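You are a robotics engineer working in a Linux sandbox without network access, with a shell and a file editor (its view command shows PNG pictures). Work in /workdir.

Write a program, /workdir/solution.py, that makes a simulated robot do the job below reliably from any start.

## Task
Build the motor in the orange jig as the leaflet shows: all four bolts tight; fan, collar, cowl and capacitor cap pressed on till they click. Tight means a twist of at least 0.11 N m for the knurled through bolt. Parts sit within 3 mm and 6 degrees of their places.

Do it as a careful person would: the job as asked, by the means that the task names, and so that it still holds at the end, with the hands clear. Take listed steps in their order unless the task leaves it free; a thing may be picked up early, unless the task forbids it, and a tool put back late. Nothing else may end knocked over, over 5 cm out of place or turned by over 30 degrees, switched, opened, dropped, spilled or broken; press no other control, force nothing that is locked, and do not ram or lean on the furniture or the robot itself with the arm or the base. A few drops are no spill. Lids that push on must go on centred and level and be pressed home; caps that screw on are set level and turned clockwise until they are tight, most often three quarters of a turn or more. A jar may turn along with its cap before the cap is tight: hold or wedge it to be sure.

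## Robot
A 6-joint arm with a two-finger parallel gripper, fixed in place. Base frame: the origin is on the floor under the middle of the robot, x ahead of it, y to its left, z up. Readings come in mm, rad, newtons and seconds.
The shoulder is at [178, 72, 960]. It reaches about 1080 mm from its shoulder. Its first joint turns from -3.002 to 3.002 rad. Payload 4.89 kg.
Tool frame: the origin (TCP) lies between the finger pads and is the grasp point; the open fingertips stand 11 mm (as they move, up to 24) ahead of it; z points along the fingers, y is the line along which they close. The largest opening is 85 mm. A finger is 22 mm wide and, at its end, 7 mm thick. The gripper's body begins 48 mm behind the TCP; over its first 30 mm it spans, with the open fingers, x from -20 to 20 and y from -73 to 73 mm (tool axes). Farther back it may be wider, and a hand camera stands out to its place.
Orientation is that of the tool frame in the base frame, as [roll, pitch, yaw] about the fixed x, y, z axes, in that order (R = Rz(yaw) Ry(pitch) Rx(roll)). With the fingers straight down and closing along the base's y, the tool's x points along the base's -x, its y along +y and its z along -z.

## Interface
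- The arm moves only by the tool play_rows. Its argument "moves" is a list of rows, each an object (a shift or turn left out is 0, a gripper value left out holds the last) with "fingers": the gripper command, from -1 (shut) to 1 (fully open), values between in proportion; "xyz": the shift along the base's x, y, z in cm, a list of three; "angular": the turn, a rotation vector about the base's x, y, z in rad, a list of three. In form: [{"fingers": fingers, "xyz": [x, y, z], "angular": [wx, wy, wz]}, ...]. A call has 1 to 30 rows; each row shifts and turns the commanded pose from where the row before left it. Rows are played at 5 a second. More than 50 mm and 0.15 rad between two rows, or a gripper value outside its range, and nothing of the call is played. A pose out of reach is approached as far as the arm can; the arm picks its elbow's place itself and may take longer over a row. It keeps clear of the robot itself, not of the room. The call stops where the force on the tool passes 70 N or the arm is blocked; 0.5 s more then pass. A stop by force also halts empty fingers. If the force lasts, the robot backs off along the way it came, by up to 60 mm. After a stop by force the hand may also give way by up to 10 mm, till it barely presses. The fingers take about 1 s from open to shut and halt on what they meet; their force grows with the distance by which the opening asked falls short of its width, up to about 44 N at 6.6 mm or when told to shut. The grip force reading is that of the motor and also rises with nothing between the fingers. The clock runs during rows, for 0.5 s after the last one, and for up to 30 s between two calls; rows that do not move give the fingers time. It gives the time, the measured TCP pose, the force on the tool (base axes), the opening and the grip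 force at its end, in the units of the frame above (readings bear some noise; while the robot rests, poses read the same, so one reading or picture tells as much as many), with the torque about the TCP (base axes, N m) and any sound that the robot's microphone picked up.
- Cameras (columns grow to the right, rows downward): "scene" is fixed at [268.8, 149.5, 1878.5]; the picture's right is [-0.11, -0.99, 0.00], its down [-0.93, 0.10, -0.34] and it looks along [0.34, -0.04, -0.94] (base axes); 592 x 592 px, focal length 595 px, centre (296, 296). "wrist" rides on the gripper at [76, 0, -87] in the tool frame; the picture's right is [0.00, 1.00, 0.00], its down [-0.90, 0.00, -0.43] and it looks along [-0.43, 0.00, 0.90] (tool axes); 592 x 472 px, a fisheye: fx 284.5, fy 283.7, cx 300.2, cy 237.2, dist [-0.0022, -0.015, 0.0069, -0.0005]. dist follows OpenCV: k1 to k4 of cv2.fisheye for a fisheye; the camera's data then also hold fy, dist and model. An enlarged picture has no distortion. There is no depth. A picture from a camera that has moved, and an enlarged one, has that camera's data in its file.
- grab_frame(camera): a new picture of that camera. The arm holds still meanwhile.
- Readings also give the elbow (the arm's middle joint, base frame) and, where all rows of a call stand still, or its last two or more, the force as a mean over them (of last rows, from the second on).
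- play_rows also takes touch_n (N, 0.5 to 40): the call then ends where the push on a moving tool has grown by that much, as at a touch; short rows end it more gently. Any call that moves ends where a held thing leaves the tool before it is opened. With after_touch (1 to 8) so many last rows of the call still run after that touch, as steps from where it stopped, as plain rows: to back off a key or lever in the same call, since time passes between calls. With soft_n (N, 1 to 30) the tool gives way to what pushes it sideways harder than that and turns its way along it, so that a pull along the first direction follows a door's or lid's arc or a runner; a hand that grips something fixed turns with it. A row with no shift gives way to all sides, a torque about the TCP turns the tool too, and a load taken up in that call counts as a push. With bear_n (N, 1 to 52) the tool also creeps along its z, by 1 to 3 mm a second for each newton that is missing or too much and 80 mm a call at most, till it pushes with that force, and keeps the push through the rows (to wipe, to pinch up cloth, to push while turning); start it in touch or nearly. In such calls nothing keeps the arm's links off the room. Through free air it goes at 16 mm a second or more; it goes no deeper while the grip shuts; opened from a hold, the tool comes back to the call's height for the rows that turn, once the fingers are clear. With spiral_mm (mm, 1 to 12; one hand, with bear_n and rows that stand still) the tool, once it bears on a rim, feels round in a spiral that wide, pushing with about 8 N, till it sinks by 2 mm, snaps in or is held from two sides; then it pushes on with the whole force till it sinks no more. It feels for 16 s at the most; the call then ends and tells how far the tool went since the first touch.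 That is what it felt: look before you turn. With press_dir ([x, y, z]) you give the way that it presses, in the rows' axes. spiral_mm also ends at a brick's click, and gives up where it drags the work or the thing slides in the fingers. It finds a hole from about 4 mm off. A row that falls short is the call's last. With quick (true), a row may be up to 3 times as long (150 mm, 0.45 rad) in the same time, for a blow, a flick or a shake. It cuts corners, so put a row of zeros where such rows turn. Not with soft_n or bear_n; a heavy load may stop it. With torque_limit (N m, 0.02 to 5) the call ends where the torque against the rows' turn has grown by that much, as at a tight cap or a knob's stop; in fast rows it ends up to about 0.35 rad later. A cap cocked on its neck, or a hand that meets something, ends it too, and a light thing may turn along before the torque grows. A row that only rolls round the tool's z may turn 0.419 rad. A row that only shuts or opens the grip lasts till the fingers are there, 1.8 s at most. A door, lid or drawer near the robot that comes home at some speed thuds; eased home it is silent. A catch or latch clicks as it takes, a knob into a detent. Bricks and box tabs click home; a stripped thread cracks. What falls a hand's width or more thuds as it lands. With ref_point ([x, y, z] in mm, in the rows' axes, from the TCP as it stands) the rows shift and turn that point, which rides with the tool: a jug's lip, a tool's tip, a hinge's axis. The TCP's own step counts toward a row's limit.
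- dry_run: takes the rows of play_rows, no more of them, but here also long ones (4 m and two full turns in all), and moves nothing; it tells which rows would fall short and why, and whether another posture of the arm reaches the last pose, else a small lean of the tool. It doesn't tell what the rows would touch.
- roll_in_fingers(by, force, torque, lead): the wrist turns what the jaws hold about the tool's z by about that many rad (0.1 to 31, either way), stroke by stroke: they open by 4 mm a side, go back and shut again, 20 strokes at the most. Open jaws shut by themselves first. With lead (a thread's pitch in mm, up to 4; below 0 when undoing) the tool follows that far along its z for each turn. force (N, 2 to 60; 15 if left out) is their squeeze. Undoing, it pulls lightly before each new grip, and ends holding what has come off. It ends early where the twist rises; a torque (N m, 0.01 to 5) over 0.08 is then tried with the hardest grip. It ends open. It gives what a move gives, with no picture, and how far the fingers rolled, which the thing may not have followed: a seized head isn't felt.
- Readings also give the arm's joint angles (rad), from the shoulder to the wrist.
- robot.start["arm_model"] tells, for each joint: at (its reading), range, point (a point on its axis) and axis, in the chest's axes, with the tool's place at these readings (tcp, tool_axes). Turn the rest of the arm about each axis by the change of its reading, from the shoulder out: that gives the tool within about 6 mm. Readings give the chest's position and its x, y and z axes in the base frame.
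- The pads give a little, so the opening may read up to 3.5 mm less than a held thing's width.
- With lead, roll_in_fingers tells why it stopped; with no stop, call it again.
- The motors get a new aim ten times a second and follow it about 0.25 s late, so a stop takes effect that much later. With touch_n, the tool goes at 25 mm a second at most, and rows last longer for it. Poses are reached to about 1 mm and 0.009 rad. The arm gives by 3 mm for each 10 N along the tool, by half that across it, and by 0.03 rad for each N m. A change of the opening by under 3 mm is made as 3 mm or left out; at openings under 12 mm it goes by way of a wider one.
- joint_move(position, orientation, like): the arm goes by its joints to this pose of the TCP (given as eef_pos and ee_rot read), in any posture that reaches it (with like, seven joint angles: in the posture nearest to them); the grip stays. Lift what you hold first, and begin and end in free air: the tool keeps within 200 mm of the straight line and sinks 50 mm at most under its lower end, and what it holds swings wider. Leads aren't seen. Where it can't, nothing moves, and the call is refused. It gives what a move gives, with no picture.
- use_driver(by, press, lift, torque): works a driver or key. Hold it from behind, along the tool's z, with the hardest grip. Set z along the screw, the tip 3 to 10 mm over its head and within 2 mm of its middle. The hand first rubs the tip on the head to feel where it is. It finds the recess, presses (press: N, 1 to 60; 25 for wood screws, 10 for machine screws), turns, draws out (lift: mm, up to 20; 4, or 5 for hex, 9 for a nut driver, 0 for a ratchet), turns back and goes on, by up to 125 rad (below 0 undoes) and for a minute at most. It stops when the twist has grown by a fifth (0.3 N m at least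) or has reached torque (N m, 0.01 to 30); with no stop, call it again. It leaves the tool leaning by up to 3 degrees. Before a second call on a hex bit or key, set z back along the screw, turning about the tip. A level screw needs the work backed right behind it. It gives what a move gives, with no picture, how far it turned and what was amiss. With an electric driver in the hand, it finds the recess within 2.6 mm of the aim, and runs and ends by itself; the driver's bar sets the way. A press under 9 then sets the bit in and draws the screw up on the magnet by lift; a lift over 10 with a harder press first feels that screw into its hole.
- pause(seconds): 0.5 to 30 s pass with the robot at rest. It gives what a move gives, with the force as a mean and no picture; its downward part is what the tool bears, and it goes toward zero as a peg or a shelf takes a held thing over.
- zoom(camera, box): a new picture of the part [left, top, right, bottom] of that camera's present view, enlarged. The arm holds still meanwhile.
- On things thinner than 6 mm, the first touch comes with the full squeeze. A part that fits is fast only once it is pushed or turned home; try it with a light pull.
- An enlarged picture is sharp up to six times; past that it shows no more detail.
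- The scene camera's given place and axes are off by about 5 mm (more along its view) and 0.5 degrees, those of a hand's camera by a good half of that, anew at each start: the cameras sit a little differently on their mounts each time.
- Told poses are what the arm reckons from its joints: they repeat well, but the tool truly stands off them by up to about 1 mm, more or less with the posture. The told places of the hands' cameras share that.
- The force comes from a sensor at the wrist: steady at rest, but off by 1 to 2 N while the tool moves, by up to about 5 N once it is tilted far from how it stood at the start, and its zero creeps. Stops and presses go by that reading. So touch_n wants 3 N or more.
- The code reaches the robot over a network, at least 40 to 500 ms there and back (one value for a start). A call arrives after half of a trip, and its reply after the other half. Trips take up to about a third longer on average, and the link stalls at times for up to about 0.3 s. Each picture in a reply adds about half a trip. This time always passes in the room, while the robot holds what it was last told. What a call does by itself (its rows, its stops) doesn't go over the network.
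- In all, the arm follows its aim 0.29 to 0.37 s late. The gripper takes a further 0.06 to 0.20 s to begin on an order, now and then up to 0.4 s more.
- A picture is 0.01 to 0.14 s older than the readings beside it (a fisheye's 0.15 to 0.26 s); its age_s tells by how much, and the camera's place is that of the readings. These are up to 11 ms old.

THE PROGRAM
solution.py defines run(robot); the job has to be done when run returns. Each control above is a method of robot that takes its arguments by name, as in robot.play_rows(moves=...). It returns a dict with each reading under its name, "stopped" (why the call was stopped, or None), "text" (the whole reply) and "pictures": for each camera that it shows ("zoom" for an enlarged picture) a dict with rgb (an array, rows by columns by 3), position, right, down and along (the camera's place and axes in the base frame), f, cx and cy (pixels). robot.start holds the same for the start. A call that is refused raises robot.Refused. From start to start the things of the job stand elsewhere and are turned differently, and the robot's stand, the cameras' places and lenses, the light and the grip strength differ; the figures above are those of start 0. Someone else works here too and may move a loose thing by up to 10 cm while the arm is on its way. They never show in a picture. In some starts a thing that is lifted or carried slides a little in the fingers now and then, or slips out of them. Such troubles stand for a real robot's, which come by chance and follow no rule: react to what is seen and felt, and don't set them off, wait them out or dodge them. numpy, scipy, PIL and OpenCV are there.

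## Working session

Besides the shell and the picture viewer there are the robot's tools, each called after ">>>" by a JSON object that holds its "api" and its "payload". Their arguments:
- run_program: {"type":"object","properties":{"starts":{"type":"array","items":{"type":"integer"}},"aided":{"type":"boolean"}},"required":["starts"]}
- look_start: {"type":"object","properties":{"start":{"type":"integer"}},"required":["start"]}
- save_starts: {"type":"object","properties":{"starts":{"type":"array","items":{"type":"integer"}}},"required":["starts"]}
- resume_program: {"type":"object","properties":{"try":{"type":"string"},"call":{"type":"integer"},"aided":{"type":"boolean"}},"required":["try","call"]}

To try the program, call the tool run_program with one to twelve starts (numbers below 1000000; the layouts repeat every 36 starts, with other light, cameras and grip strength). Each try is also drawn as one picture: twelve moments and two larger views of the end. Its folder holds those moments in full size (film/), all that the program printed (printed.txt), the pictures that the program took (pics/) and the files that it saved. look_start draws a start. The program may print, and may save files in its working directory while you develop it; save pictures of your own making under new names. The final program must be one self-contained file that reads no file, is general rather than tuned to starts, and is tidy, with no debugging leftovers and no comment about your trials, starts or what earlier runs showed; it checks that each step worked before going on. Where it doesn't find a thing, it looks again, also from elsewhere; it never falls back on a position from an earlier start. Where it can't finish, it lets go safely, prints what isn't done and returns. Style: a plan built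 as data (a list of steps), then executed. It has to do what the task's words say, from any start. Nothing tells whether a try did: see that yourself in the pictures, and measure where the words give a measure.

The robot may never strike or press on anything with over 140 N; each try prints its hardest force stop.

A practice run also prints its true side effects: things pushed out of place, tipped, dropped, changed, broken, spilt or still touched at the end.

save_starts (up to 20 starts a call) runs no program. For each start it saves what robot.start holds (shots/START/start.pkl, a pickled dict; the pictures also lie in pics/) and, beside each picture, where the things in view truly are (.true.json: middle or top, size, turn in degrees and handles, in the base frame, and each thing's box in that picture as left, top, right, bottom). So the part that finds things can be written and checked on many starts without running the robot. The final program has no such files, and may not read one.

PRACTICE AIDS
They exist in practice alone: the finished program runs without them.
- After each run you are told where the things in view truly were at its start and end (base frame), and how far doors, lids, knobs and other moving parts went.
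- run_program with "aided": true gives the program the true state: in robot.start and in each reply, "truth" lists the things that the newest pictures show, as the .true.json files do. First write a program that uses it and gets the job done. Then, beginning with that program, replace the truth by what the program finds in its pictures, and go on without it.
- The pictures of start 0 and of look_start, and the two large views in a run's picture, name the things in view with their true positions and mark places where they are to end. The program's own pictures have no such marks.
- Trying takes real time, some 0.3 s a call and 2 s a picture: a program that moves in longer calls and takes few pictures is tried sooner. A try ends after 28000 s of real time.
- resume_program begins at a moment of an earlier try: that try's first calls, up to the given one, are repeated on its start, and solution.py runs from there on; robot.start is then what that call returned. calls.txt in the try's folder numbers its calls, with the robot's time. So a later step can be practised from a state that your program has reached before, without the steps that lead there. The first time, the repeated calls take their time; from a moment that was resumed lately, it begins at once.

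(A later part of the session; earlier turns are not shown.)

```bash
cd /workdir && cat src/head.txt src/a_arm.py src/b_shapes.py src/c_vision.py
```

```text
"""Builds the fan motor in the orange jig, as the leaflet shows.

The hand's camera finds every thing by its colours and measures it by fitting a model of its edges. PLAN lists the
steps; each checks its own outcome, and is tried again, with a new search for its part, if that is not right.
"""
from dataclasses import dataclass

import cv2
import numpy as np
from scipy.optimize import least_squares
from scipy.spatial.transform import Rotation

# ---------------------------------------------------------------- poses
# Lengths are in mm and angles in rad. A pose is a 4 x 4 matrix in the base frame.

UP = np.array([0.0, 0.0, 1.0])
FINGERS_DOWN = np.diag([-1.0, 1.0, -1.0])


class Trouble(Exception):
    """A step did not work out."""


class Dropped(Trouble):
    """What the fingers held has left them."""


def unit(v):
    return v / np.maximum(np.linalg.norm(v, axis=-1, keepdims=True), 1e-9)


def wrap(angle, period=2 * np.pi):
    return (angle + period / 2) % period - period / 2


def level(angle):
    """The horizontal unit vector with this bearing."""
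    return np.array([np.cos(angle), np.sin(angle), 0.0])


def turn(vector):
    return Rotation.from_rotvec(vector).as_matrix()


def turn_vector(matrix):
    return Rotation.from_matrix(matrix).as_rotvec()


def pose(place=(0, 0, 0), axes=np.eye(3)):
    result = np.eye(4)
    result[:3, :3], result[:3, 3] = axes, place
    return result


def upright(place, yaw=0.0):
    return pose(place, turn(yaw * UP))


def shifted(start, by):
    return pose(start[:3, 3] + by, start[:3, :3])


def apply(frame, points):
    return np.asarray(points, float) @ frame[:3, :3].T + frame[:3, 3]


def inverse(frame):
    return pose(-frame[:3, :3].T @ frame[:3, 3], frame[:3, :3].T)


def yaw_and_lean(axes):
    """Splits a turn into one about the vertical and the lean (a rotation vector) before it."""
    yaw = np.arctan2(axes[1, 0] - axes[0, 1], axes[0, 0] + axes[1, 1])
    return yaw, turn_vector(turn(-yaw * UP) @ axes)


def yaw_of(frame):
    return yaw_and_lean(frame[:3, :3])[0]


def lean_of(frame):
    return np.arccos(np.clip(frame[2, 2], -1, 1))


def hand_axes(heading, tilt=0.0):
    """Fingers down with the camera looking along the heading; a tilt swings the fingers that way."""
    return turn(heading * UP) @ turn([0, -tilt, 0]) @ FINGERS_DOWN


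def heading_of(tool):
    return yaw_and_lean(tool[:3, :3] @ FINGERS_DOWN)[0]


# ---------------------------------------------------------------- the arm

WRIST_BACK, WRIST_LINK, WRIST_ASIDE, ARM_REACH = 242.0, 100.0, 127.0, 805.0
MAX_ROLL = 2.85
FULL_OPENING = 85.0


def tip_ahead(opening):
    """How far the fingertips stand ahead of the TCP."""
    return np.interp(opening, [0, 12, 25, 42, 53, 64, 75, 85], [24, 24.2, 23.9, 22.3, 20.4, 17.8, 14.6, 11])


def finger_command(opening):
    return float(np.clip(2 * opening / FULL_OPENING - 1, -1, 1))


class Arm:
    """The robot's controls, with the newest readings."""

    def __init__(self, robot):
        self.robot = robot
        self.shoulder = np.array(robot.start["arm_model"]["point"][0]) + robot.start["chest position"]
        self.clicks, self.loaded = 0, False
        self.note(robot.start)

    def note(self, reply):
        self.reply = reply
        self.tool = pose(reply["eef_pos"], Rotation.from_euler("xyz", reply["ee_rot"]).as_matrix())
        self.force = np.array(reply["wrist_force"], float)
        self.opening = reply["width"]
        heard = reply.get("heard", "")
        self.clicks += ("snap" in heard or "click" in heard) - ("pop" in heard)
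        return reply

    @property
    def place(self):
        return self.tool[:3, 3]

    def play(self, rows, **options):
        """Plays the rows; returns why they were stopped, or None."""
        for first in range(0, len(rows), 30):
            reply = self.note(self.robot.play_rows(moves=rows[first:first + 30], **options))
            if self.loaded and "left the tool" in (reply["stopped"] or ""):
                raise Dropped("a part slipped out of the fingers")
            if reply["stopped"]:
                return reply["stopped"]
        return None

    def rest(self, seconds=0.5):
        self.note(self.robot.pause(seconds=seconds))

    def set_opening(self, opening):
        self.play([{"fingers": finger_command(opening)}])

    def wrist(self, tool):
        """The two wrist joints' centres and the axis of the arm's plane for a tool pose."""
        outer = tool[:3, 3] - WRIST_BACK * tool[:3, 2]
        x, y, _ = outer - self.shoulder
        bearing = np.arctan2(y, x) - np.arcsin(min(WRIST_ASIDE / np.hypot(x, y), 1))
        aside = level(bearing + np.pi / 2)
        return outer, outer - WRIST_LINK * unit(np.cross(tool[:3, 2], aside)), aside

    def roll(self, tool):
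        """The last joint's angle for a tool pose."""
        outer, inner, aside = self.wrist(tool)
        ahead = unit(outer - inner)
        return np.arctan2(ahead @ tool[:3, 1], -ahead @ tool[:3, 0])

    def reaches(self, tool):
        _, inner, aside = self.wrist(tool)
        stretch = np.linalg.norm(inner - WRIST_ASIDE * aside - self.shoulder)
        return 200 < stretch < ARM_REACH and abs(self.roll(tool)) < MAX_ROLL

    def way(self, goal, count, start=None):
        """Poses from the start to the goal, turning the way round that the last joint allows."""
        start = self.tool if start is None else start
        (h0, lean0), (h1, lean1) = (yaw_and_lean(t[:3, :3] @ FINGERS_DOWN) for t in (start, goal))
        b0, b1 = (np.arctan2(t[1, 3], t[0, 3]) for t in (start, goal))
        swing = self.roll(start) - self.roll(goal) + b1 - b0
        swing += wrap(h1 - h0 - swing)
        return [pose(start[:3, 3] * (1 - s) + goal[:3, 3] * s,
                     turn((h0 + s * swing) * UP) @ turn(lean0 * (1 - s) + lean1 * s) @ FINGERS_DOWN)
                for s in np.linspace(0, 1, count + 1)]

    @staticmethod
    def rows_through(poses, step, swing):
        """Rows that lead through these poses, evenly paced."""
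        spins = [turn_vector(b[:3, :3] @ a[:3, :3].T) for a, b in zip(poses, poses[1:])]
        shifts = [b[:3, 3] - a[:3, 3] for a, b in zip(poses, poses[1:])]
        costs = [max(np.linalg.norm(d) / step, np.linalg.norm(w) / swing, 1e-6) for d, w in zip(shifts, spins)]
        marks = np.r_[0, np.cumsum(costs)]
        rows, last = [], poses[0]
        for mark in np.linspace(0, marks[-1], int(np.ceil(marks[-1])) + 1)[1:]:
            k = min(np.searchsorted(marks, mark, "right") - 1, len(costs) - 1)
            s = (mark - marks[k]) / costs[k]
            here = pose(poses[k][:3, 3] + s * shifts[k], turn(s * spins[k]) @ poses[k][:3, :3])
            rows.append(row(here[:3, 3] - last[:3, 3], turn_vector(here[:3, :3] @ last[:3, :3].T)))
            last = here
        return rows

    def follow(self, legs, step=40.0, swing=0.14, opening=None):
        """Moves through free air along each list of poses, and comes to rest after each."""
        rows, last = [], self.tool
        for leg in legs:
            rows += self.rows_through([last, *leg], step, swing) + [row()]
            last = leg[-1]
        if opening is not None:
            rows[0]["fingers"] = finger_command(opening)
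        stopped = self.play(rows)
        if stopped:
            raise Trouble("the arm was stopped on its way: " + stopped)

    def move(self, goal, **pace):
        self.follow([self.way(goal, 12)[1:]], **pace)

    def trim(self, goal, within=0.55):
        """Closes the last millimetre sideways. The arm skips smaller steps, so it swings out and back."""
        for _ in range(3):
            miss = (goal[:3, 3] - self.place) * [1, 1, 0]
            if np.linalg.norm(miss) < within:
                return
            self.play([row(miss + 1.5 * unit(miss)), row(-1.5 * unit(miss)), row()])

    def feel(self, by, force=4.0, step=3.0, **options):
        """Shifts the tool in a straight line; returns whether a touch ended that early."""
        count = max(1, int(np.ceil(np.linalg.norm(by) / step)))
        return self.play([row(np.asarray(by) / count)] * count, touch_n=force, **options) is not None

    def shift(self, by, step=20.0):
        count = max(1, int(np.ceil(np.linalg.norm(by) / step)))
        return self.play([row(np.asarray(by) / count)] * count)


def row(shift=(0, 0, 0), spin=(0, 0, 0)):
    return {"xyz": [float(v) / 10 for v in shift], "angular": [float(v) for v in spin]}
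from a_arm import *  # dev

# ---------------------------------------------------------------- the things' shapes
# Each has its origin under the middle of its foot, with z along its axis.


def ring(z, radius, centre=(0, 0), arc=(0, 2 * np.pi), least=5):
    """Points and directions along a circular edge."""
    count = int(np.clip((arc[1] - arc[0]) * radius / 1.5, least, 36 * (arc[1] - arc[0]) / (2 * np.pi) + 1))
    a = arc[0] + (np.arange(count) + 0.5) / count * (arc[1] - arc[0])
    return np.stack([centre[0] + radius * np.cos(a), centre[1] + radius * np.sin(a), z + 0 * a,
                     -np.sin(a), np.cos(a), 0 * a], 1)


def line(start, end, count=10):
    start, end = np.array(start, float), np.array(end, float)
    return np.c_[np.linspace(start, end, count), np.tile(unit(end - start), (count, 1))]


def fourfold(*edges):
    edges = np.vstack(edges)
    return np.vstack([np.c_[edges[:, :3] @ r.T, edges[:, 3:] @ r.T]
                      for r in (turn(k * np.pi / 2 * UP) for k in range(4))])


def square(z, half, straight):
    return fourfold(line((half, -straight, z), (half, straight, z), 12))


def block(z0, z1, half_x, half_y, centre=(0, 0), corner=0.0):
    return [*centre, half_x, half_y, corner, z0, z1]


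def drum(z0, z1, radius, centre=(0, 0)):
    return block(z0, z1, radius, radius, centre, radius)


def distance_to(solids, points):
    """Signed distance from points to the nearest of these blocks and drums."""
    nearest = np.full(points.shape[:-1], np.inf)
    x, y, z = points[..., 0], points[..., 1], points[..., 2]
    for cx, cy, half_x, half_y, corner, z0, z1 in solids:
        dx, dy = np.abs(x - cx) - half_x + corner, np.abs(y - cy) - half_y + corner
        side = np.hypot(np.maximum(dx, 0), np.maximum(dy, 0)) + np.minimum(np.maximum(dx, dy), 0) - corner
        high = np.maximum(z0 - z, z - z1)
        nearest = np.minimum(nearest, np.hypot(np.maximum(side, 0), np.maximum(high, 0))
                             + np.minimum(np.maximum(side, high), 0))
    return nearest


class Shape:
    """edges: what a camera sees of it; solids: the room it takes; colours (z, radius from, to, colour): rings
    round its axis; flanks (radius, z0, z1): round sides seen in outline; period: the turn after which it looks
    the same (0 if it is round); toppled (z, radius, slope, colours): its thickest place, the slope of its axis
    and the colours round that place when it lies on its side."""

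    def __init__(self, edges, solids, colours, flanks=(), period=0.0, toppled=None):
        self.edges, self.solids, self.flanks = np.vstack(edges), np.array(solids, float), flanks
        self.colours, self.period, self.toppled = colours, period, toppled
        self.height = self.solids[:, 6].max()
        self.radius = max(np.hypot(abs(s[0]) + s[2] - s[4], abs(s[1]) + s[3] - s[4]) + s[4] for s in self.solids)
        self.slender = bool(self.height > 6 * self.radius)

    def outline(self, eye):
        """The edges that are seen from this point of the shape's own frame."""
        edges = [self.edges]
        for radius, z0, z1 in self.flanks:
            spread = np.arccos(min(radius / max(np.hypot(eye[0], eye[1]), 1e-6), 1))
            if np.hypot(eye[0], eye[1]) > 0.2 * abs(eye[2] - z1) and spread > 0.5:
                for side in (-spread, spread):
                    foot = radius * level(np.arctan2(eye[1], eye[0]) + side)
                    edges.append(line(foot + z0 * UP, foot + z1 * UP, int(np.clip((z1 - z0) / 2.5, 4, 16))))
        edges = np.vstack(edges)
        return edges[~hidden(self.solids, edges[:, :3], eye)]

    def hull(self):
        return np.vstack([surface(solid) for solid in self.solids])


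def surface(solid):
    """Points on the surface of a block or drum."""
    cx, cy, half_x, half_y, corner, z0, z1 = solid
    a = np.arange(8) * np.pi / 4 + np.pi / 8
    rim = np.c_[cx + np.sign(np.cos(a)) * (half_x - corner) + corner * np.cos(a),
                cy + np.sign(np.sin(a)) * (half_y - corner) + corner * np.sin(a)]
    rim = np.vstack([rim, (rim + np.roll(rim, 1, 0)) / 2]) if half_x > 25 else rim
    return np.vstack([np.c_[rim, np.full(len(rim), z)] for z in np.linspace(z0, z1, int((z1 - z0) / 25) + 2)])


def hidden(solids, points, eye):
    """Whether the solids stand between each point and the eye."""
    solids, rays = np.asarray(solids, float), unit(eye - points)
    low = np.r_[(solids[:, :2] - solids[:, 2:4]).min(0), solids[:, 5].min()]
    high = np.r_[(solids[:, :2] + solids[:, 2:4]).max(0), solids[:, 6].max()]
    crossings = np.sort([(corner - points) / (rays + 1e-9) for corner in (low, high)], 0)
    gone = np.maximum(crossings[0].max(1), 0) + 1.2
    leaves = np.minimum(crossings[1].min(1), np.linalg.norm(eye - points, axis=1))
    blocked = np.zeros(len(points), bool)
    for _ in range(14):
        going = np.flatnonzero((gone < leaves) & ~blocked)
        if not len(going):
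            break
        room = distance_to(solids, points[going] + gone[going, None] * rays[going])
        blocked[going] = room < -0.15
        gone[going] += np.maximum(room, 0) + 1.5
    return blocked


QUARTER, LYING = np.pi / 2, 0.8
BOLT_HOLES = [(33, 33), (-33, 33), (-33, -33), (33, -33)]
CUP = (63.0, 0.0)
RACK_SLOTS = [(54.0 + 32 * k, 0.0) for k in range(4)]

SHAPES = {
    "jig": Shape(
        [square(6, 64, 48), fourfold(*(line((x, s * 28, 41), (x, s * 40, 41), 4) for x in (45.5, 50) for s in (-1, 1)))],
        [block(0, 6, 64, 64, corner=4)]
        + [solid for i in (-1, 1) for j in (-1, 1) for solid in (
            block(0, 34, 12, 12, (38 * i, 38 * j)), drum(0, 10, 5, (58 * i, 58 * j)),
            block(0, 41, 3.8, 8, (46.2 * i, 34 * j)), block(0, 41, 8, 3.8, (34 * i, 46.2 * j)))],
        [(6, 30, 60, "orange"), (6, 88, 100, "not orange")], period=QUARTER),
    "rack": Shape(
        [ring(52, 5.4), square(52, 20, 17), *(line((25, y, 40), (160, y, 40), 36) for y in (-20, 20))],
        [block(0, 52, 20, 20), block(0, 40, 94, 20, (74, 0)), block(0, 6, 116, 11, (74, 0))],
        [(52, 0, 4, "dark"), (52, 7, 18, "wood")], period=2 * np.pi),
    "rest": Shape(
        [line((-18, y, 3), (18, y, 3)) for y in (-25, 25)] + [line((x, -23, 3), (x, 23, 3)) for x in (-20, 20)]
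        + [line((s * 13.5, y, 14), (s * 17, y, 14), 3) for y in (-5, 5) for s in (-1, 1)],
        [block(0, 3, 20, 25), block(0, 14, 18, 5)], [(3, 13, 20, "wood"), (3, 33, 38, "not wood")], period=np.pi),
    "leaflet": Shape(
        [line((0, -200, 0), (0, 200, 0), 30), line((163, -200, 260), (163, 200, 260), 30)]
        + [line((8, y, 13), (155, y, 247), 20) for y in (-210, 210)],
< truncated lines 361-404 >
...3.5), drum(0, 14.3, 12)],
        [(14.3, 0, 11, "black"), (7, 18, 22, "not grey")], [(13.5, 2, 11)]),
    "capacitor": Shape(
        [ring(55, 9.2), ring(53.5, 10.6), ring(48, 12.5), ring(42, 12.5), ring(34, 12.5), ring(0, 12.5)],
        [drum(0, 48, 12.5), drum(0, 53.5, 10.6), drum(0, 55, 9.2)],
        [(55, 0, 8, "grey"), (55, 19, 23, "not grey")], [(12.5, 4, 46)],
        toppled=(24, 12.5, 0.0, [(12.5, 0, 9, "grey"), (12.5, 34, 40, "not grey")])),
    "bolt": Shape(
        [ring(93.1, 6.57), ring(92.1, 7.32), ring(80.8, 7.37), ring(14.2, 2.4, least=36), ring(0, 2.45, least=36)],
        [drum(0, 81, 2.3), drum(80.8, 92.1, 7.35), drum(80.8, 93.1, 6.55)],
        [(93.1, 0, 5.5, "grey")], [(2.45, 2, 13), (2.23, 16, 76), (7.45, 82, 91)],
        toppled=(86.5, 7.8, 0.062, [(8, 0, 5.5, "grey"), (8, 13, 17, "not grey")])),
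}
from b_shapes import *  # dev

# ---------------------------------------------------------------- pictures


def ramp(value, low, high):
    return np.clip((value - low) / (high - low), 0, 1)


def sample(image, pixels):
    """The image's values between pixels; zero outside it."""
    flat = pixels.reshape(-1, 2).astype(np.float32)
    grid = np.pad(flat, ((0, -len(flat) % 512), (0, 0))).reshape(-1, 512, 2)
    values = cv2.remap(image, grid, None, cv2.INTER_LINEAR).reshape(grid.size // 2, -1)[:len(flat)]
    return values.reshape(pixels.shape[:-1] + image.shape[2:])


def told_pose(picture):
    u, _, vt = np.linalg.svd(np.array([picture["right"], picture["down"], picture["along"]]).T)
    return pose(picture["position"], u @ vt)


def screened(screens, points, eye):
    """Whether any of the screens, each a pose and its solids, stands between each point and the eye."""
    blocked = np.zeros(len(points), bool)
    for frame, solids in screens:
        blocked |= hidden(solids, apply(inverse(frame), points), apply(inverse(frame), eye))
    return blocked


class View:
    """A pinhole picture from a camera at this pose. `screens` are the things that may be in the way."""

    def __init__(self, picture, camera, screens=()):
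        self.camera, self.screens = camera, list(screens)
        self.f, self.centre = picture["f"], np.array([picture["cx"], picture["cy"]]) - 0.5
        self.rgb = picture["rgb"]
        self.tones = np.sqrt(self.rgb.astype(np.float32) / 255 + 0.02)
        self.smooth = cv2.GaussianBlur(self.tones, (0, 0), 0.8)
        self.cache = {}

    @property
    def eye(self):
        return self.camera[:3, 3]

    def pixels(self, points):
        seen = (points - self.eye) @ self.camera[:3, :3]
        return seen[..., :2] / np.maximum(seen[..., 2:], 1.0) * self.f + self.centre

    def on_level(self, pixels, z):
        rays = np.concatenate([(pixels - self.centre) / self.f, np.ones(pixels.shape[:-1] + (1,))], -1)
        rays = rays @ self.camera[:3, :3].T
        return self.eye + rays * ((z - self.eye[2]) / np.minimum(rays[..., 2], -0.05))[..., None]

    def grain(self, point):
        """The size of a pixel at this point."""
        return max((point - self.eye) @ self.camera[:3, 2], 1.0) / self.f

    def shows(self, points, border=3):
        pixels = self.pixels(points)
        seen = ((pixels > border) & (pixels < np.array(self.rgb.shape[1::-1]) - 1 - border)).all(-1)
        return seen & ~screened(self.screens, points, self.eye)

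    def directions(self, blur):
        """Per pixel, the doubled direction of the edge there, of length up to 1."""
        if blur not in self.cache:
            image = cv2.GaussianBlur(self.tones, (0, 0), blur)
            gx, gy = (cv2.Sobel(image, cv2.CV_32F, *d) * (blur + 0.5) / 8 for d in ((1, 0), (0, 1)))
            xx, yy, xy = (gx * gx).sum(2), (gy * gy).sum(2), (gx * gy).sum(2)
            power = xx + yy + 1e-9
            weight = 1 / (power + 0.035 * np.sqrt(power))
            self.cache[blur] = np.dstack([(xx - yy) * weight, 2 * xy * weight])
        return self.cache[blur]

    def colour(self, name):
        """How far each pixel has this colour, judged against the brown of the table."""
        if "grey" not in self.cache:
            log = np.log(self.rgb.astype(np.float32) + 8)
            tone = np.dstack([log.mean(2), log[..., 0] - log[..., 1], log[..., 1] - log[..., 2]])
            some = tone[::6, ::6].reshape(-1, 3)
            brown = some[(some[:, 1] > 0.1) & (some[:, 1] < 0.48) & (some[:, 2] > 0.08) & (some[:, 2] < 0.42)]
            light, red, yellow = np.moveaxis(tone - np.median(brown if len(brown) > 100 else some, 0), 2, 0)
            teal = ramp(red, -0.36, -0.5)
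            grey = ramp(red, -0.08, -0.16) * ramp(yellow, 0.04, -0.04) * (1 - teal)
            dark = ramp(light, -0.25, -0.65)
            self.cache.update(
                grey=grey, teal=teal, dark=dark, pale=grey * ramp(light, 0.0, 0.2),
                black=np.maximum(grey * ramp(light, 0.3, 0.05), ramp(light, -0.5, -0.8)),
                red=ramp(red, 0.15, 0.35) * ramp(yellow, 0.16, 0.04),
                orange=ramp(red, 0.1, 0.22) * ramp(yellow, 0.06, 0.16),
                wood=ramp(yellow, 0.04, 0.1) * ramp(red, 0.16, 0.08) * ramp(light, -0.1, 0.1),
                brass=ramp(yellow, 0.08, 0.25) * ramp(red, 0.3, 0.18))
        return 1 - self.cache[name[4:]] if name.startswith("not ") else self.cache[name]

    def bare(self, near):
        """Which pixels show none of the known things, these being about as far off as that point."""
        bare = np.ones(self.rgb.shape[:2], np.float32)
        for frame, solids in self.screens[1:]:
            for solid in solids:
                cv2.fillConvexPoly(bare, cv2.convexHull(self.pixels(apply(frame, surface(solid))).astype(np.int32)), 0)
        return cv2.erode(bare, np.ones((int(6 / self.grain(near)) + 1,) * 2))

    def spots(self, colours, foot, cell, count, apart=False):
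        """The likeliest places, at this level, for the middle of these rings of colour: (score, place).
        With `apart`, the innermost colour counts only beside the known things."""
        size = np.array(self.rgb.shape[1::-1]) - 1
        middle = self.on_level(size / 2, foot)
        half = int(min(np.abs(self.on_level(size * np.array([[0, 0], [0, 1], [1, 0], [1, 1]]), foot) - middle).max(), 250 * (1 + cell / 2)) / cell)
        corner, scores = middle - [half * cell, half * cell, 0], 1.0
        lens = np.array([[self.f, 0, self.centre[0]], [0, self.f, self.centre[1]], [0, 0, 1]]) @ self.camera[:3, :3].T
        for k, (z, inner, outer, name) in enumerate(colours):
            image = self.colour(name) * (self.bare(middle) if apart and not k else 1)
            warp = lens @ np.c_[[cell, 0, 0], [0, cell, 0], corner + z * UP - self.eye]
            plan = cv2.warpPerspective(image, warp, (2 * half, 2 * half), flags=cv2.INTER_LINEAR | cv2.WARP_INVERSE_MAP)
            marks = cell * np.arange(-int(outer / cell) - 1, int(outer / cell) + 2)
            radius = np.hypot(*np.meshgrid(marks, marks))
            weights = ramp(radius, inner - cell / 2, inner + cell / 2) * ramp(radius, outer + cell / 2, outer - cell / 2)
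            scores = scores * cv2.filter2D(plan, -1, weights / weights.sum())
        rows, columns = np.nonzero((scores == cv2.dilate(scores, np.ones((15, 15)))) & (scores > 0.08))
        return [(scores[rows[k], columns[k]], corner + cell * np.array([columns[k], rows[k], 0]))
                for k in np.argsort(-scores[rows, columns])[:count]]

    def edges_of(self, shape, at):
        """The shape's edge points that this picture shows, their directions (base frame) and their share of all.
        The rings of a lying shape are seen edge on; of their points that fall together only one counts."""
        edges = shape.outline(apply(inverse(at), self.eye))
        if lean_of(at) > LYING:
            cells = np.round(self.pixels(apply(at, edges[:, :3])) * self.grain(at[:3, 3]) / 1.5) @ [1, 1e4]
            edges = edges[np.sort(np.unique(cells, return_index=True)[1])]
        points, along = apply(at, edges[:, :3]), edges[:, 3:] @ at[:3, :3].T
        seen = self.shows(points)
        return points[seen], along[seen], seen.mean() if len(seen) else 0.0

    def across(self, points, along):
        step = unit(self.pixels(points + 0.05 * along) - self.pixels(points))
        return np.stack([step[..., 1], -step[..., 0]], -1)

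    def match(self, points, along, shifts, blur):
        """How well these edges agree with the picture, for each shift."""
        nx, ny = self.across(points, along).T
        found = sample(self.directions(blur), self.pixels(points + shifts[:, None]))
        return (found[..., 0] * (nx * nx - ny * ny) + found[..., 1] * 2 * nx * ny).mean(1)

    def nearest_edges(self, points, along, reach):
        """Where the picture has an edge within so many pixels across each point, and whether it is a clear one."""
        start, normal = self.pixels(points), self.across(points, along)
        steps = np.arange(-reach - 1, reach + 1.01, 0.5)
        profile = sample(self.smooth, start[:, None] + steps[:, None] * normal[:, None])
        slope, steps = np.linalg.norm(profile[:, 2:] - profile[:, :-2], axis=-1), steps[1:-1]
        peak = (slope[:, 1:-1] >= slope[:, :-2]) & (slope[:, 1:-1] >= slope[:, 2:])
        best = (peak * np.sqrt(slope[:, 1:-1]) * np.exp(-(steps[1:-1] / reach) ** 2)).argmax(1) + 1
        k = np.arange(len(best))
        before, top, after = slope[k, best - 1], slope[k, best], slope[k, best + 1]
        offset = steps[best] + np.clip(0.25 * (before - after) / np.minimum(before - 2 * top + after, -1e-6), -0.5, 0.5)
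        return start + offset[:, None] * normal, normal, peak[k, best - 1] & (top > 0.008)


def grid(span, step, axes=np.eye(3)[:2]):
    """Shifts along these axes, up to the span on each."""
    marks = [np.arange(-np.ceil(s / step), np.ceil(s / step) + 1) * step for s in np.broadcast_to(span, len(axes))]
    return np.stack(np.meshgrid(*marks), -1).reshape(-1, len(axes)) @ axes


def search(views, shape, guesses, span, axes=np.eye(3)[:2], keep=1):
    """The best of these poses, shifted by up to the span so that the shape's edges match the pictures."""
    grains = np.array([view.grain(apply(guesses[0], [0, 0, shape.height / 2])) for view in views])
    pixels = np.max(span) / grains.min()
    blur = float(np.round(2 * np.clip(pixels / 10, 1, 4) if len(axes) < 3 else np.clip(pixels / 1.8, 2, 16)) / 2)
    shifts, found = grid(span, 1.2 * blur * grains.min(), axes), []
    for guess in guesses:
        scores = np.zeros(len(shifts))
        for view in views:
            points, along, shown = view.edges_of(shape, guess)
            if len(points) > 8:
                some = slice(None, None, 1 + int(min(blur / 2, len(points) / 70)))
                scores += view.match(points[some], along[some], shifts, blur) * min(1.0, shown / 0.5)
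        found.append((scores.max(), shifted(guess, shifts[scores.argmax()] * (scores.max() > 0))))
    best = [at for _, at in sorted(found, key=lambda item: -item[0])[:keep]]
    return [search(views, shape, [at], 1.5 * blur * grains.min(), axes)[0] for at in best] if blur > 1.5 else best


def nudged(start, change, pivot=np.zeros(3), axes=np.eye(3)):
    """The pose shifted by change[:3] and turned by change[3:] about the pivot, both along these axes."""
    spin = turn(axes @ change[3:])
    return pose(pivot + axes @ change[:3] + spin @ (start[:3, 3] - pivot), spin @ start[:3, :3])


def fit(views, shape, start, spread, axes=np.eye(3), reaches=(4, 3, 2)):
    """Draws the shape's edges onto those in the pictures. `spread` tells how far the start may be off (shifts
    and turns along the axes). Returns the pose and the share of the edges that were found where they should be."""
    spread, change = np.array(spread, float), np.zeros(6)
    pivot, at, share = apply(start, [0, 0, shape.edges[:, 2].mean()]), start, 0.0
    for reach in reaches:
        found, count, shown = [], 0, 0.0
        for view in views:
            points, along, part = view.edges_of(shape, at)
            if len(points) > 8:
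                pixels, normal, clear = view.nearest_edges(points, along, reach)
                found.append((view, apply(inverse(at), points[clear]), pixels[clear], normal[clear]))
                count, shown = count + len(points), max(shown, part)
        if sum(len(item[1]) for item in found) < 8:
            return start, 0.0

        def misses(change):
            trial = nudged(start, change, pivot, axes)
            return np.concatenate([((v.pixels(apply(trial, p)) - u) * n).sum(1) for v, p, u, n in found])

        change = settle(misses, change, spread, 0.2 * reach, 120 * len(found))
        at = nudged(start, change, pivot, axes)
        share = (np.abs(misses(change)) < 0.8).sum() / count * min(1.0, shown / 0.5)
    return at, share


def settle(misses, change, spread, tolerance, trust):
    """Least squares that pay little heed to misses beyond the tolerance."""
    steps = np.diag(np.tile([1e-2] * 3 + [1e-4] * 3, len(change) // 6))
    for _ in range(4):
        miss = misses(change)
        slopes = np.stack([(misses(change + step) - miss) / step.sum() for step in steps], 1)
        weight = trust / len(miss) / (1 + (miss / tolerance) ** 2)
        change = change - np.linalg.solve(slopes.T @ (weight[:, None] * slopes) + np.diag(spread ** -2),
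                                          slopes.T @ (weight * miss) + change / spread ** 2)
    return change


def calibrate(views, shape, start):
    """The error of the camera's mount, and the shape's pose, from several views of a thing that stands still."""
    spread, change = np.array([4, 4, 6, 0.01, 0.01, 0.01, 20, 20, 20, 0.001, 0.001, 0.1]), np.zeros(12)
    guesses, believed = [], [view.camera for view in views]
    for view in views:
        depths = [shifted(start, step * unit(view.eye - start[:3, 3])) for step in range(-15, 16, 3)]
        guesses.append(fit([view], shape, search([view], shape, depths, 8)[0], (5, 5, 5, 0.005, 0.005, 0.05))[0])
    for reach in (2, 3, 2):
        found = []
        for view, guess in zip(views, guesses):
            points, along, _ = view.edges_of(shape, guess)
            pixels, normal, clear = view.nearest_edges(points, along, reach)
            found.append((view, apply(inverse(guess), points[clear]), pixels[clear], normal[clear]))

        def misses(change):
            at = nudged(start, change[6:], start[:3, 3])
            for view, camera in zip(views, believed):
                view.camera = camera @ nudged(np.eye(4), change[:6])
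            return np.concatenate([((v.pixels(apply(at, p)) - u) * n).sum(1) for v, p, u, n in found])

        for tolerance in (10, 2, 0.7):
            change = settle(misses, change, spread, tolerance, 30 * len(views))
        share = (np.abs(misses(change)) < 1).mean()
        guesses = [nudged(start, change[6:], start[:3, 3])] * len(views)
    return nudged(np.eye(4), change[:6]), guesses[0], share
```

```bash
cd /workdir && cat src/d_bench.py src/e_finder.py src/f_eye.py
```

```text
from c_vision import *  # dev

# ---------------------------------------------------------------- the bench and the room on it

REST_HEIGHT, BOLT_SOCKET, ROTOR_SOCKET, RACK_FLOOR = 14.0, 36.0, 48.0, 4.0


class Thing:
    """loose: a part that is yet to be fitted; astray: not surely at `at`; socket: how deep it stands in a hole;
    turned: how far it has been screwed in."""

    def __init__(self, kind, at, loose=True, socket=0.0):
        self.kind, self.at, self.loose, self.socket = kind, at, loose, socket
        self.astray, self.turned = False, 0.0

    @property
    def shape(self):
        return SHAPES[self.kind]

    @property
    def middle(self):
        return apply(self.at, [0, 0, self.shape.height / 2])

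    @property
    def lying(self):
        return bool(lean_of(self.at) > LYING)


def hand_balls(opening, tip):
    """Balls (x, y, z, radius in the tool frame) that cover the gripper and its camera."""
    half = opening / 2
    outline = np.array([(13, -49, 18), (half, tip - 38, 18), (half, tip - 37, 11), (half, tip, 11), (half + 7, tip, 11),
                        (half + 14, tip - 6, 11), (half + 14, tip - 28, 11), (half + 31, tip - 42, 14),
                        (half + 31, tip - 56, 14), (63 + opening / 10, -63 - opening / 4, 14)])
    finger = np.vstack([np.linspace(a, b, int(np.linalg.norm((b - a)[:2]) / 5) + 1, endpoint=False)
                        for a, b in zip(outline, outline[1:])])
    balls = [(across * wide, side * y, z, 0) for y, z, wide in finger for side in (-1, 1) for across in (-1, 0, 1)]
    balls += [(0, y, z, 20) for y in (-36, -18, 0, 18, 36) for z in (-69, -90)]
    balls += [(x, y, -98, 16) for x in (-36, 58, 83) for y in (-24, -8, 8, 24)]
    return np.array(balls + [(0, 0, z, 42) for z in range(-125, -230, -25)] + [(0, 0, -WRIST_BACK, 70)], float)


def finger_solids(opening):
    """What hides things from the hand's camera (tool frame)."""
    tip = tip_ahead(opening)
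    return [block(-110, -49, 21, 40)] + [solid for side in (-1, 1) for solid in (
        block(tip - 38, tip + 0.5, 12, 4.5, (0, side * (opening / 2 + 3.5))),
        block(tip - 45, tip - 3, 12, 8, (0, side * (opening / 2 + 8))),
        block(tip - 60, tip - 35, 15, 16, (0, side * (opening / 2 + 16))))]


def carried(balls, frames):
    """These balls at each of the frames."""
    frames = np.asarray(frames)
    centres = balls[:, :3] @ np.swapaxes(frames[:, :3, :3], 1, 2) + frames[:, None, :3, 3]
    return np.concatenate([centres, np.broadcast_to(balls[:, 3:], centres.shape[:2] + (1,))], -1)


class Bench:
    """What is known to stand on the table. The jig's pose, with x away from the robot, is the table's frame."""

    def __init__(self, jig):
        self.frame, self.table, self.things = jig, jig[2, 3], [Thing("jig", jig, loose=False)]

    def add(self, *details):
        self.things.append(Thing(*details))
        return self.things[-1]

    def all(self, kind):
        return [thing for thing in self.things if thing.kind == kind]

    def one(self, kind):
        return self.all(kind)[0]

    def others(self, *left_out):
        return [thing for thing in self.things if thing not in left_out]

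    def screens(self, *left_out):
        return [(thing.at, thing.shape.solids) for thing in self.others(*left_out) if not thing.astray]

    def spans(self, points, margin=0.0):
        """Whether the points lie over the part of the table that is worked on."""
        x, y, _ = np.moveaxis(apply(inverse(self.frame), points), -1, 0)
        return (x > margin - 250) & (x < 380 - margin) & (np.abs(y) < 600 - margin)

    @staticmethod
    def room(balls, things, enough):
        """For each set of balls, the least gap to these things."""
        gaps = np.full(balls.shape[:-1], float(enough))
        for thing in things:
            local, radii = apply(inverse(thing.at), balls[..., :3]), balls[..., 3]
            near = ((np.hypot(local[..., 0], local[..., 1]) < thing.shape.radius + radii + enough)
                    & (local[..., 2] < thing.shape.height + radii + enough))
            if near.any():
                gaps[near] = np.minimum(gaps[near], distance_to(thing.shape.solids, local[near]) - radii[near])
        return gaps.min(-1)

    def gap(self, point):
        return self.room(np.r_[point, 0][None], self.things, 50)

    def admits(self, shape, at):
        """Whether such a thing can be there without passing through the others."""
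        hull = apply(at, shape.hull())
        return self.room(np.c_[hull, np.zeros(len(hull))], self.things, 1) > -4

    def on_rest(self, thing):
        return any(np.linalg.norm(apply(rest.at, REST_HEIGHT * UP) - thing.middle) < 6 for rest in self.all("rest"))

    def ledges(self, point):
        """The heights over the table of the broad tops round this point."""
        return sorted({round(thing.at[2, 3] - self.table + solid[6]) for thing in self.things
                       for solid in thing.shape.solids if solid[2:4].min() > 17 and thing.kind != "leaflet"
                       and not thing.lying and np.linalg.norm((thing.middle - point)[:2]) < thing.shape.radius + 40})

    def open_spots(self, thing, shoulder):
        """Roomy places on the table, near the thing and within easy reach."""
        spots = apply(self.frame, grid((180, 450), 30))
        spots = spots[self.spans(spots, 85) & (np.abs(np.linalg.norm((spots - shoulder)[:, :2], axis=1) - 600) < 170)]
        room = self.room(np.c_[spots, np.zeros(len(spots))][:, None], self.others(thing), 130)
        distance = np.linalg.norm(spots - thing.middle, axis=1)
        return spots[np.argsort(np.abs(distance - 150) - 6 * room)[:3]]

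    def headroom(self, balls):
        return (balls[..., 2] - balls[..., 3]).min(-1) - self.table


# ---------------------------------------------------------------- grasps

# Over a part's end: the width gripped, and how high above its foot the fingertips come.
END_GRIPS = {"front shield": (40, 9.8), "bearing": (30, 3), "stator": (84, 35), "rotor": (7.8, 133),
             "sleeve": (16, 8), "washer": (24, -2.5), "rear shield": (40, 10), "bolt": (14.8, 82),
             "fan": (20, 12.5), "collar": (17, 2), "cowl": (36, 40), "capacitor": (25, 37), "cap": (27, 3)}
# Across a part that lies: the width, the place along its axis, and how far the fingers pass the axis.
SIDE_GRIPS = {"rotor": [(40.6, 70, 14), (40.6, 68, 8), (9.6, 102, 9), (9.6, 36, 9)], "sleeve": [(16, 12, 6)],
              "capacitor": [(25, 41, 10.5), (25, 26, 7), (25, 10, 7)],
              "bolt": [(14.8, 87, 5.5), (14.8, 87, 3.5), (4.6, 62, 3.5), (4.6, 35, 2.8)]}
HEADROOM = 1.2


class Grasp:
    """A way to hold a part: `hand` is the tool's pose in the part's frame. The tool comes from the part's upper
    end, turned by the azimuth and pitched away from its axis; `aside` moves the pads off the part's middle."""

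    def __init__(self, azimuth, pitch, width, height, beyond=None, aside=0.0):
        axes, tip = hand_axes(0, pitch), tip_ahead(width)
        corners = np.array([[-11, 0, tip], [11, 0, tip]]) @ axes.T
        if beyond is None:
            crossing = axes @ [7 * np.clip(pitch / 0.5, -1, 1), 0, tip]
            place = [aside - crossing[0], 0, height - corners[:, 2].min()]
        else:
            side = np.sign(pitch)
            crossing = axes @ [-11 * side * np.clip(2 - abs(pitch) / (np.pi / 4), -1, 1), 0, tip]
            place = [side * (beyond - (side * corners[:, 0]).max()), 0, height - crossing[2]]
        self.hand = upright([0, 0, 0], azimuth) @ pose(place, axes)
        self.width, self.pitch, self.aside = width, pitch, aside
        self.opening = min(width + 9, FULL_OPENING)
        self.balls = hand_balls(self.opening, tip)


def backed(tool, by):
    """The tool drawn back along its own axis."""
    return shifted(tool, -by * tool[:3, 2])


def tilt_of(tool):
    return np.arccos(np.clip(-tool[2, 2], -1, 1))
from d_bench import *  # dev

# ---------------------------------------------------------------- recognising things in pictures

FLAT, PROPPED = False, True


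def on_its_side(shape, place, bearing):
    """The pose of a toppled thing whose thickest part rests on this place."""
    along, radius, slope, _ = shape.toppled
    axes = turn(bearing * UP) @ turn([0, QUARTER - slope, 0])
    return pose(place + radius * UP - along * axes[:, 2], axes)


def laid_flat(shape, at, table):
    """The pose on the bare table that is most like this one."""
    if lean_of(at) < LYING:
        return upright(np.r_[at[:2, 3], table], yaw_of(at))
    return on_its_side(shape, np.r_[apply(at, [0, 0, shape.toppled[0]])[:2], table], np.arctan2(at[1, 2], at[0, 2]))


def freedom(shape, at, propped):
    """How far, and along which axes, a fit may move a resting thing; a propped one may lie higher and aslant."""
    rise, lean = (4, 0.1) if propped else (0.3, 0.002)
    if lean_of(at) < LYING:
        return (5, 5, rise, lean, lean, 0.1 if shape.period else 1e-4), np.eye(3)
    along = unit(at[:3, 2] * [1, 1, 0])
    return (5, 5, rise if propped else 0.03, 1e-4, lean if propped else 3e-4, 0.1), np.c_[along, np.cross(UP, along), UP]


def best_fit(views, shape, guesses, propped):
    return max((fit(views, shape, guess, *freedom(shape, guess, propped)) for guess in guesses), key=lambda item: item[1])


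def examine(view, shape, place, lying):
    """The pose of such a thing about this place that best explains the picture, and how well it does."""
    if lying:
        guesses = [on_its_side(shape, place, bearing) for bearing in np.arange(0, 2 * np.pi, 6 / shape.height)]
    else:
        guesses = [upright(place, yaw) for yaw in np.arange(0, shape.period or 1e-3, 4 / shape.radius)]
    return best_fit([view], shape, search([view], shape, guesses, 7 if lying else 3 + shape.radius / 15, keep=3), FLAT)


def likeness(view, shape, at, share):
    """How sure it is that the picture shows such a thing there. A lying one must also show its colour along its
    axis; the slender ones are shiny, and fewer of their edges are asked for."""
    if lean_of(at) < LYING or not shape.toppled:
        return share
    axis = apply(at, np.linspace(2, shape.height - 2, 16)[:, None] * UP)
    colour = cv2.blur(view.colour(shape.toppled[3][0][3]), (3, 3))
    colour = cv2.dilate(colour, np.ones((int(4 / view.grain(axis[8])) + 1,) * 2))
    coloured, bare = (sample(image, view.pixels(axis)) > 0.5 for image in (colour, view.bare(axis[8])))
    return share + (coloured * (0.2 + 0.15 * bare)).mean() - (0.15 if shape.slender else 0.35)


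def rivals(shape, at):
    """This pose and those that are easily mistaken for it: end for end, or turned by quarters."""
    if lean_of(at) > LYING and shape.toppled:
        return [at, at @ pose([0, 0, 2 * shape.toppled[0]], turn([np.pi, 0, 0]))]
    return [at @ upright([0, 0, 0], k * QUARTER) for k in range(4 if shape.period > QUARTER else 1)]


def evidence(views, shape, at, share):
    """How many of the shape's edge points were found in the pictures."""
    return share * sum(len(view.edges_of(shape, at)[0]) for view in views)


def prop_up(views, shape, at, table):
    """The pose of a thing that may rest on others, and how well that explains the pictures. It may be nearer to
    the first picture's camera than `at`, and lean in the ways that this picture hardly shows."""
    lying, hull, found = lean_of(at) > LYING and bool(shape.toppled), shape.hull(), []
    middle = [0, 0, shape.toppled[0] if lying else shape.height]
    ray = unit(views[0].eye - apply(at, middle))
    ways = np.vstack([np.eye(3)[:2], 2 * ray])
    leans = grid((0.6, 0.3), 0.1, np.array([unit(np.cross(ray, at[:3, 2])), 0.45 * ray])) if lying else grid(0.4, 0.2)
    for best in rivals(shape, at):
        for span, some in ((9, leans), (3, leans[np.linalg.norm(leans, axis=1) < 0.3] / 3)):
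            guesses = [nudged(best, np.r_[0, 0, 0, lean], apply(best, middle)) for lean in some]
            guesses = [shifted(guess, ray * max(table + span - apply(guess, hull)[:, 2].min(), 0)) for guess in guesses]
            best, share = best_fit(views, shape, search(views, shape, guesses, span, ways, keep=6), PROPPED)
        found.append((best, share))
    return max(found, key=lambda item: evidence(views, shape, *item))


def jig_in(view, levels):
    """The jig's pose, with its foot between these levels, and how well that explains the picture."""
    shape, found = SHAPES["jig"], [(np.eye(4), 0.0)]
    for _, place in view.spots(shape.colours, np.mean(levels), 4, 3):
        ray = (view.eye - place) / (view.eye - place)[2]
        guesses = [upright(place + (z - place[2]) * ray, yaw)
                   for z in np.arange(*levels, 12 * view.grain(place)) for yaw in np.arange(0, QUARTER, 0.1)]
        found += [fit([view], shape, guess, (8, 8, 20, 0.002, 0.002, 0.1))
                  for guess in search([view], shape, guesses, 20, keep=3)]
    return max(found, key=lambda item: item[1])


def leaflet_in(views, frame):
    """The pose of the leaflet behind the jig: its white margin against the table."""
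    margin = np.vstack([line((3, -200, 5), (3, 200, 5), 30)]
                       + [line((6, y, 10), (45, y, 72), 10) for y in (-205, 205)])[:, :3]
    outside = np.vstack([line((-9, -200, 0), (-9, 200, 0), 30)]
                        + [line((6, y, 10), (45, y, 72), 10) for y in (-222, 222)])[:, :3]
    shifts, best = grid((120, 250), 5, frame[:3, :2].T)[:, None], (0.0, None)
    for yaw in np.arange(-0.24, 0.25, 0.03):
        guess, scores = frame @ upright([240, 0, 0], yaw), 0
        for view in views:
            white, table = (sample(view.colour(name), view.pixels(apply(guess, points) + shifts))
                            for name, points in (("pale", margin), ("not grey", outside)))
            scores = scores + (white * table).mean(1)
        if scores.max() > best[0]:
            best = scores.max(), shifted(guess, shifts[scores.argmax(), 0])
    return best[1] if best[0] > 0.3 else None
from e_finder import *  # dev

# ---------------------------------------------------------------- the hand's camera


class Eye:
    """Takes enlarged pictures with the wrist camera."""

    def __init__(self, arm):
        self.arm = arm
        picture = arm.robot.start["pictures"]["wrist"]
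        self.mount = inverse(arm.tool) @ told_pose(picture)
        self.f, self.centre = picture["f"], np.array([picture["cx"], picture["cy"]])
        self.size = np.array(picture["rgb"].shape[1::-1])

    def look(self, point, radius, screens=()):
        """A picture of what lies within the radius of this point."""
        camera = self.arm.tool @ self.mount
        x, y, z = apply(inverse(camera), point)
        middle = self.centre + self.f * np.arctan2(np.hypot(x, y), z) * unit(np.array([x, y]))
        half = np.clip(self.f * np.arctan(radius / np.linalg.norm([x, y, z])), 40, self.size[1] / 2 - 1)
        middle = np.clip(middle, half, self.size - half)
        reply = self.arm.robot.zoom(camera="wrist", box=[int(v) for v in (*(middle - half), *(middle + half))])
        fingers = (self.arm.tool, finger_solids(self.arm.opening))
        return View(reply["pictures"]["zoom"], camera, [fingers, *screens])

    def viewpoint(self, point, height, heading, slant, tilt):
        """The tool pose from which the camera, this high above the point, sees it at this heading and slant."""
        axes = hand_axes(heading, tilt)
        camera = point + height * (UP - np.tan(slant) * level(heading))
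        return pose(camera - axes @ self.mount[:3, 3], axes)
```

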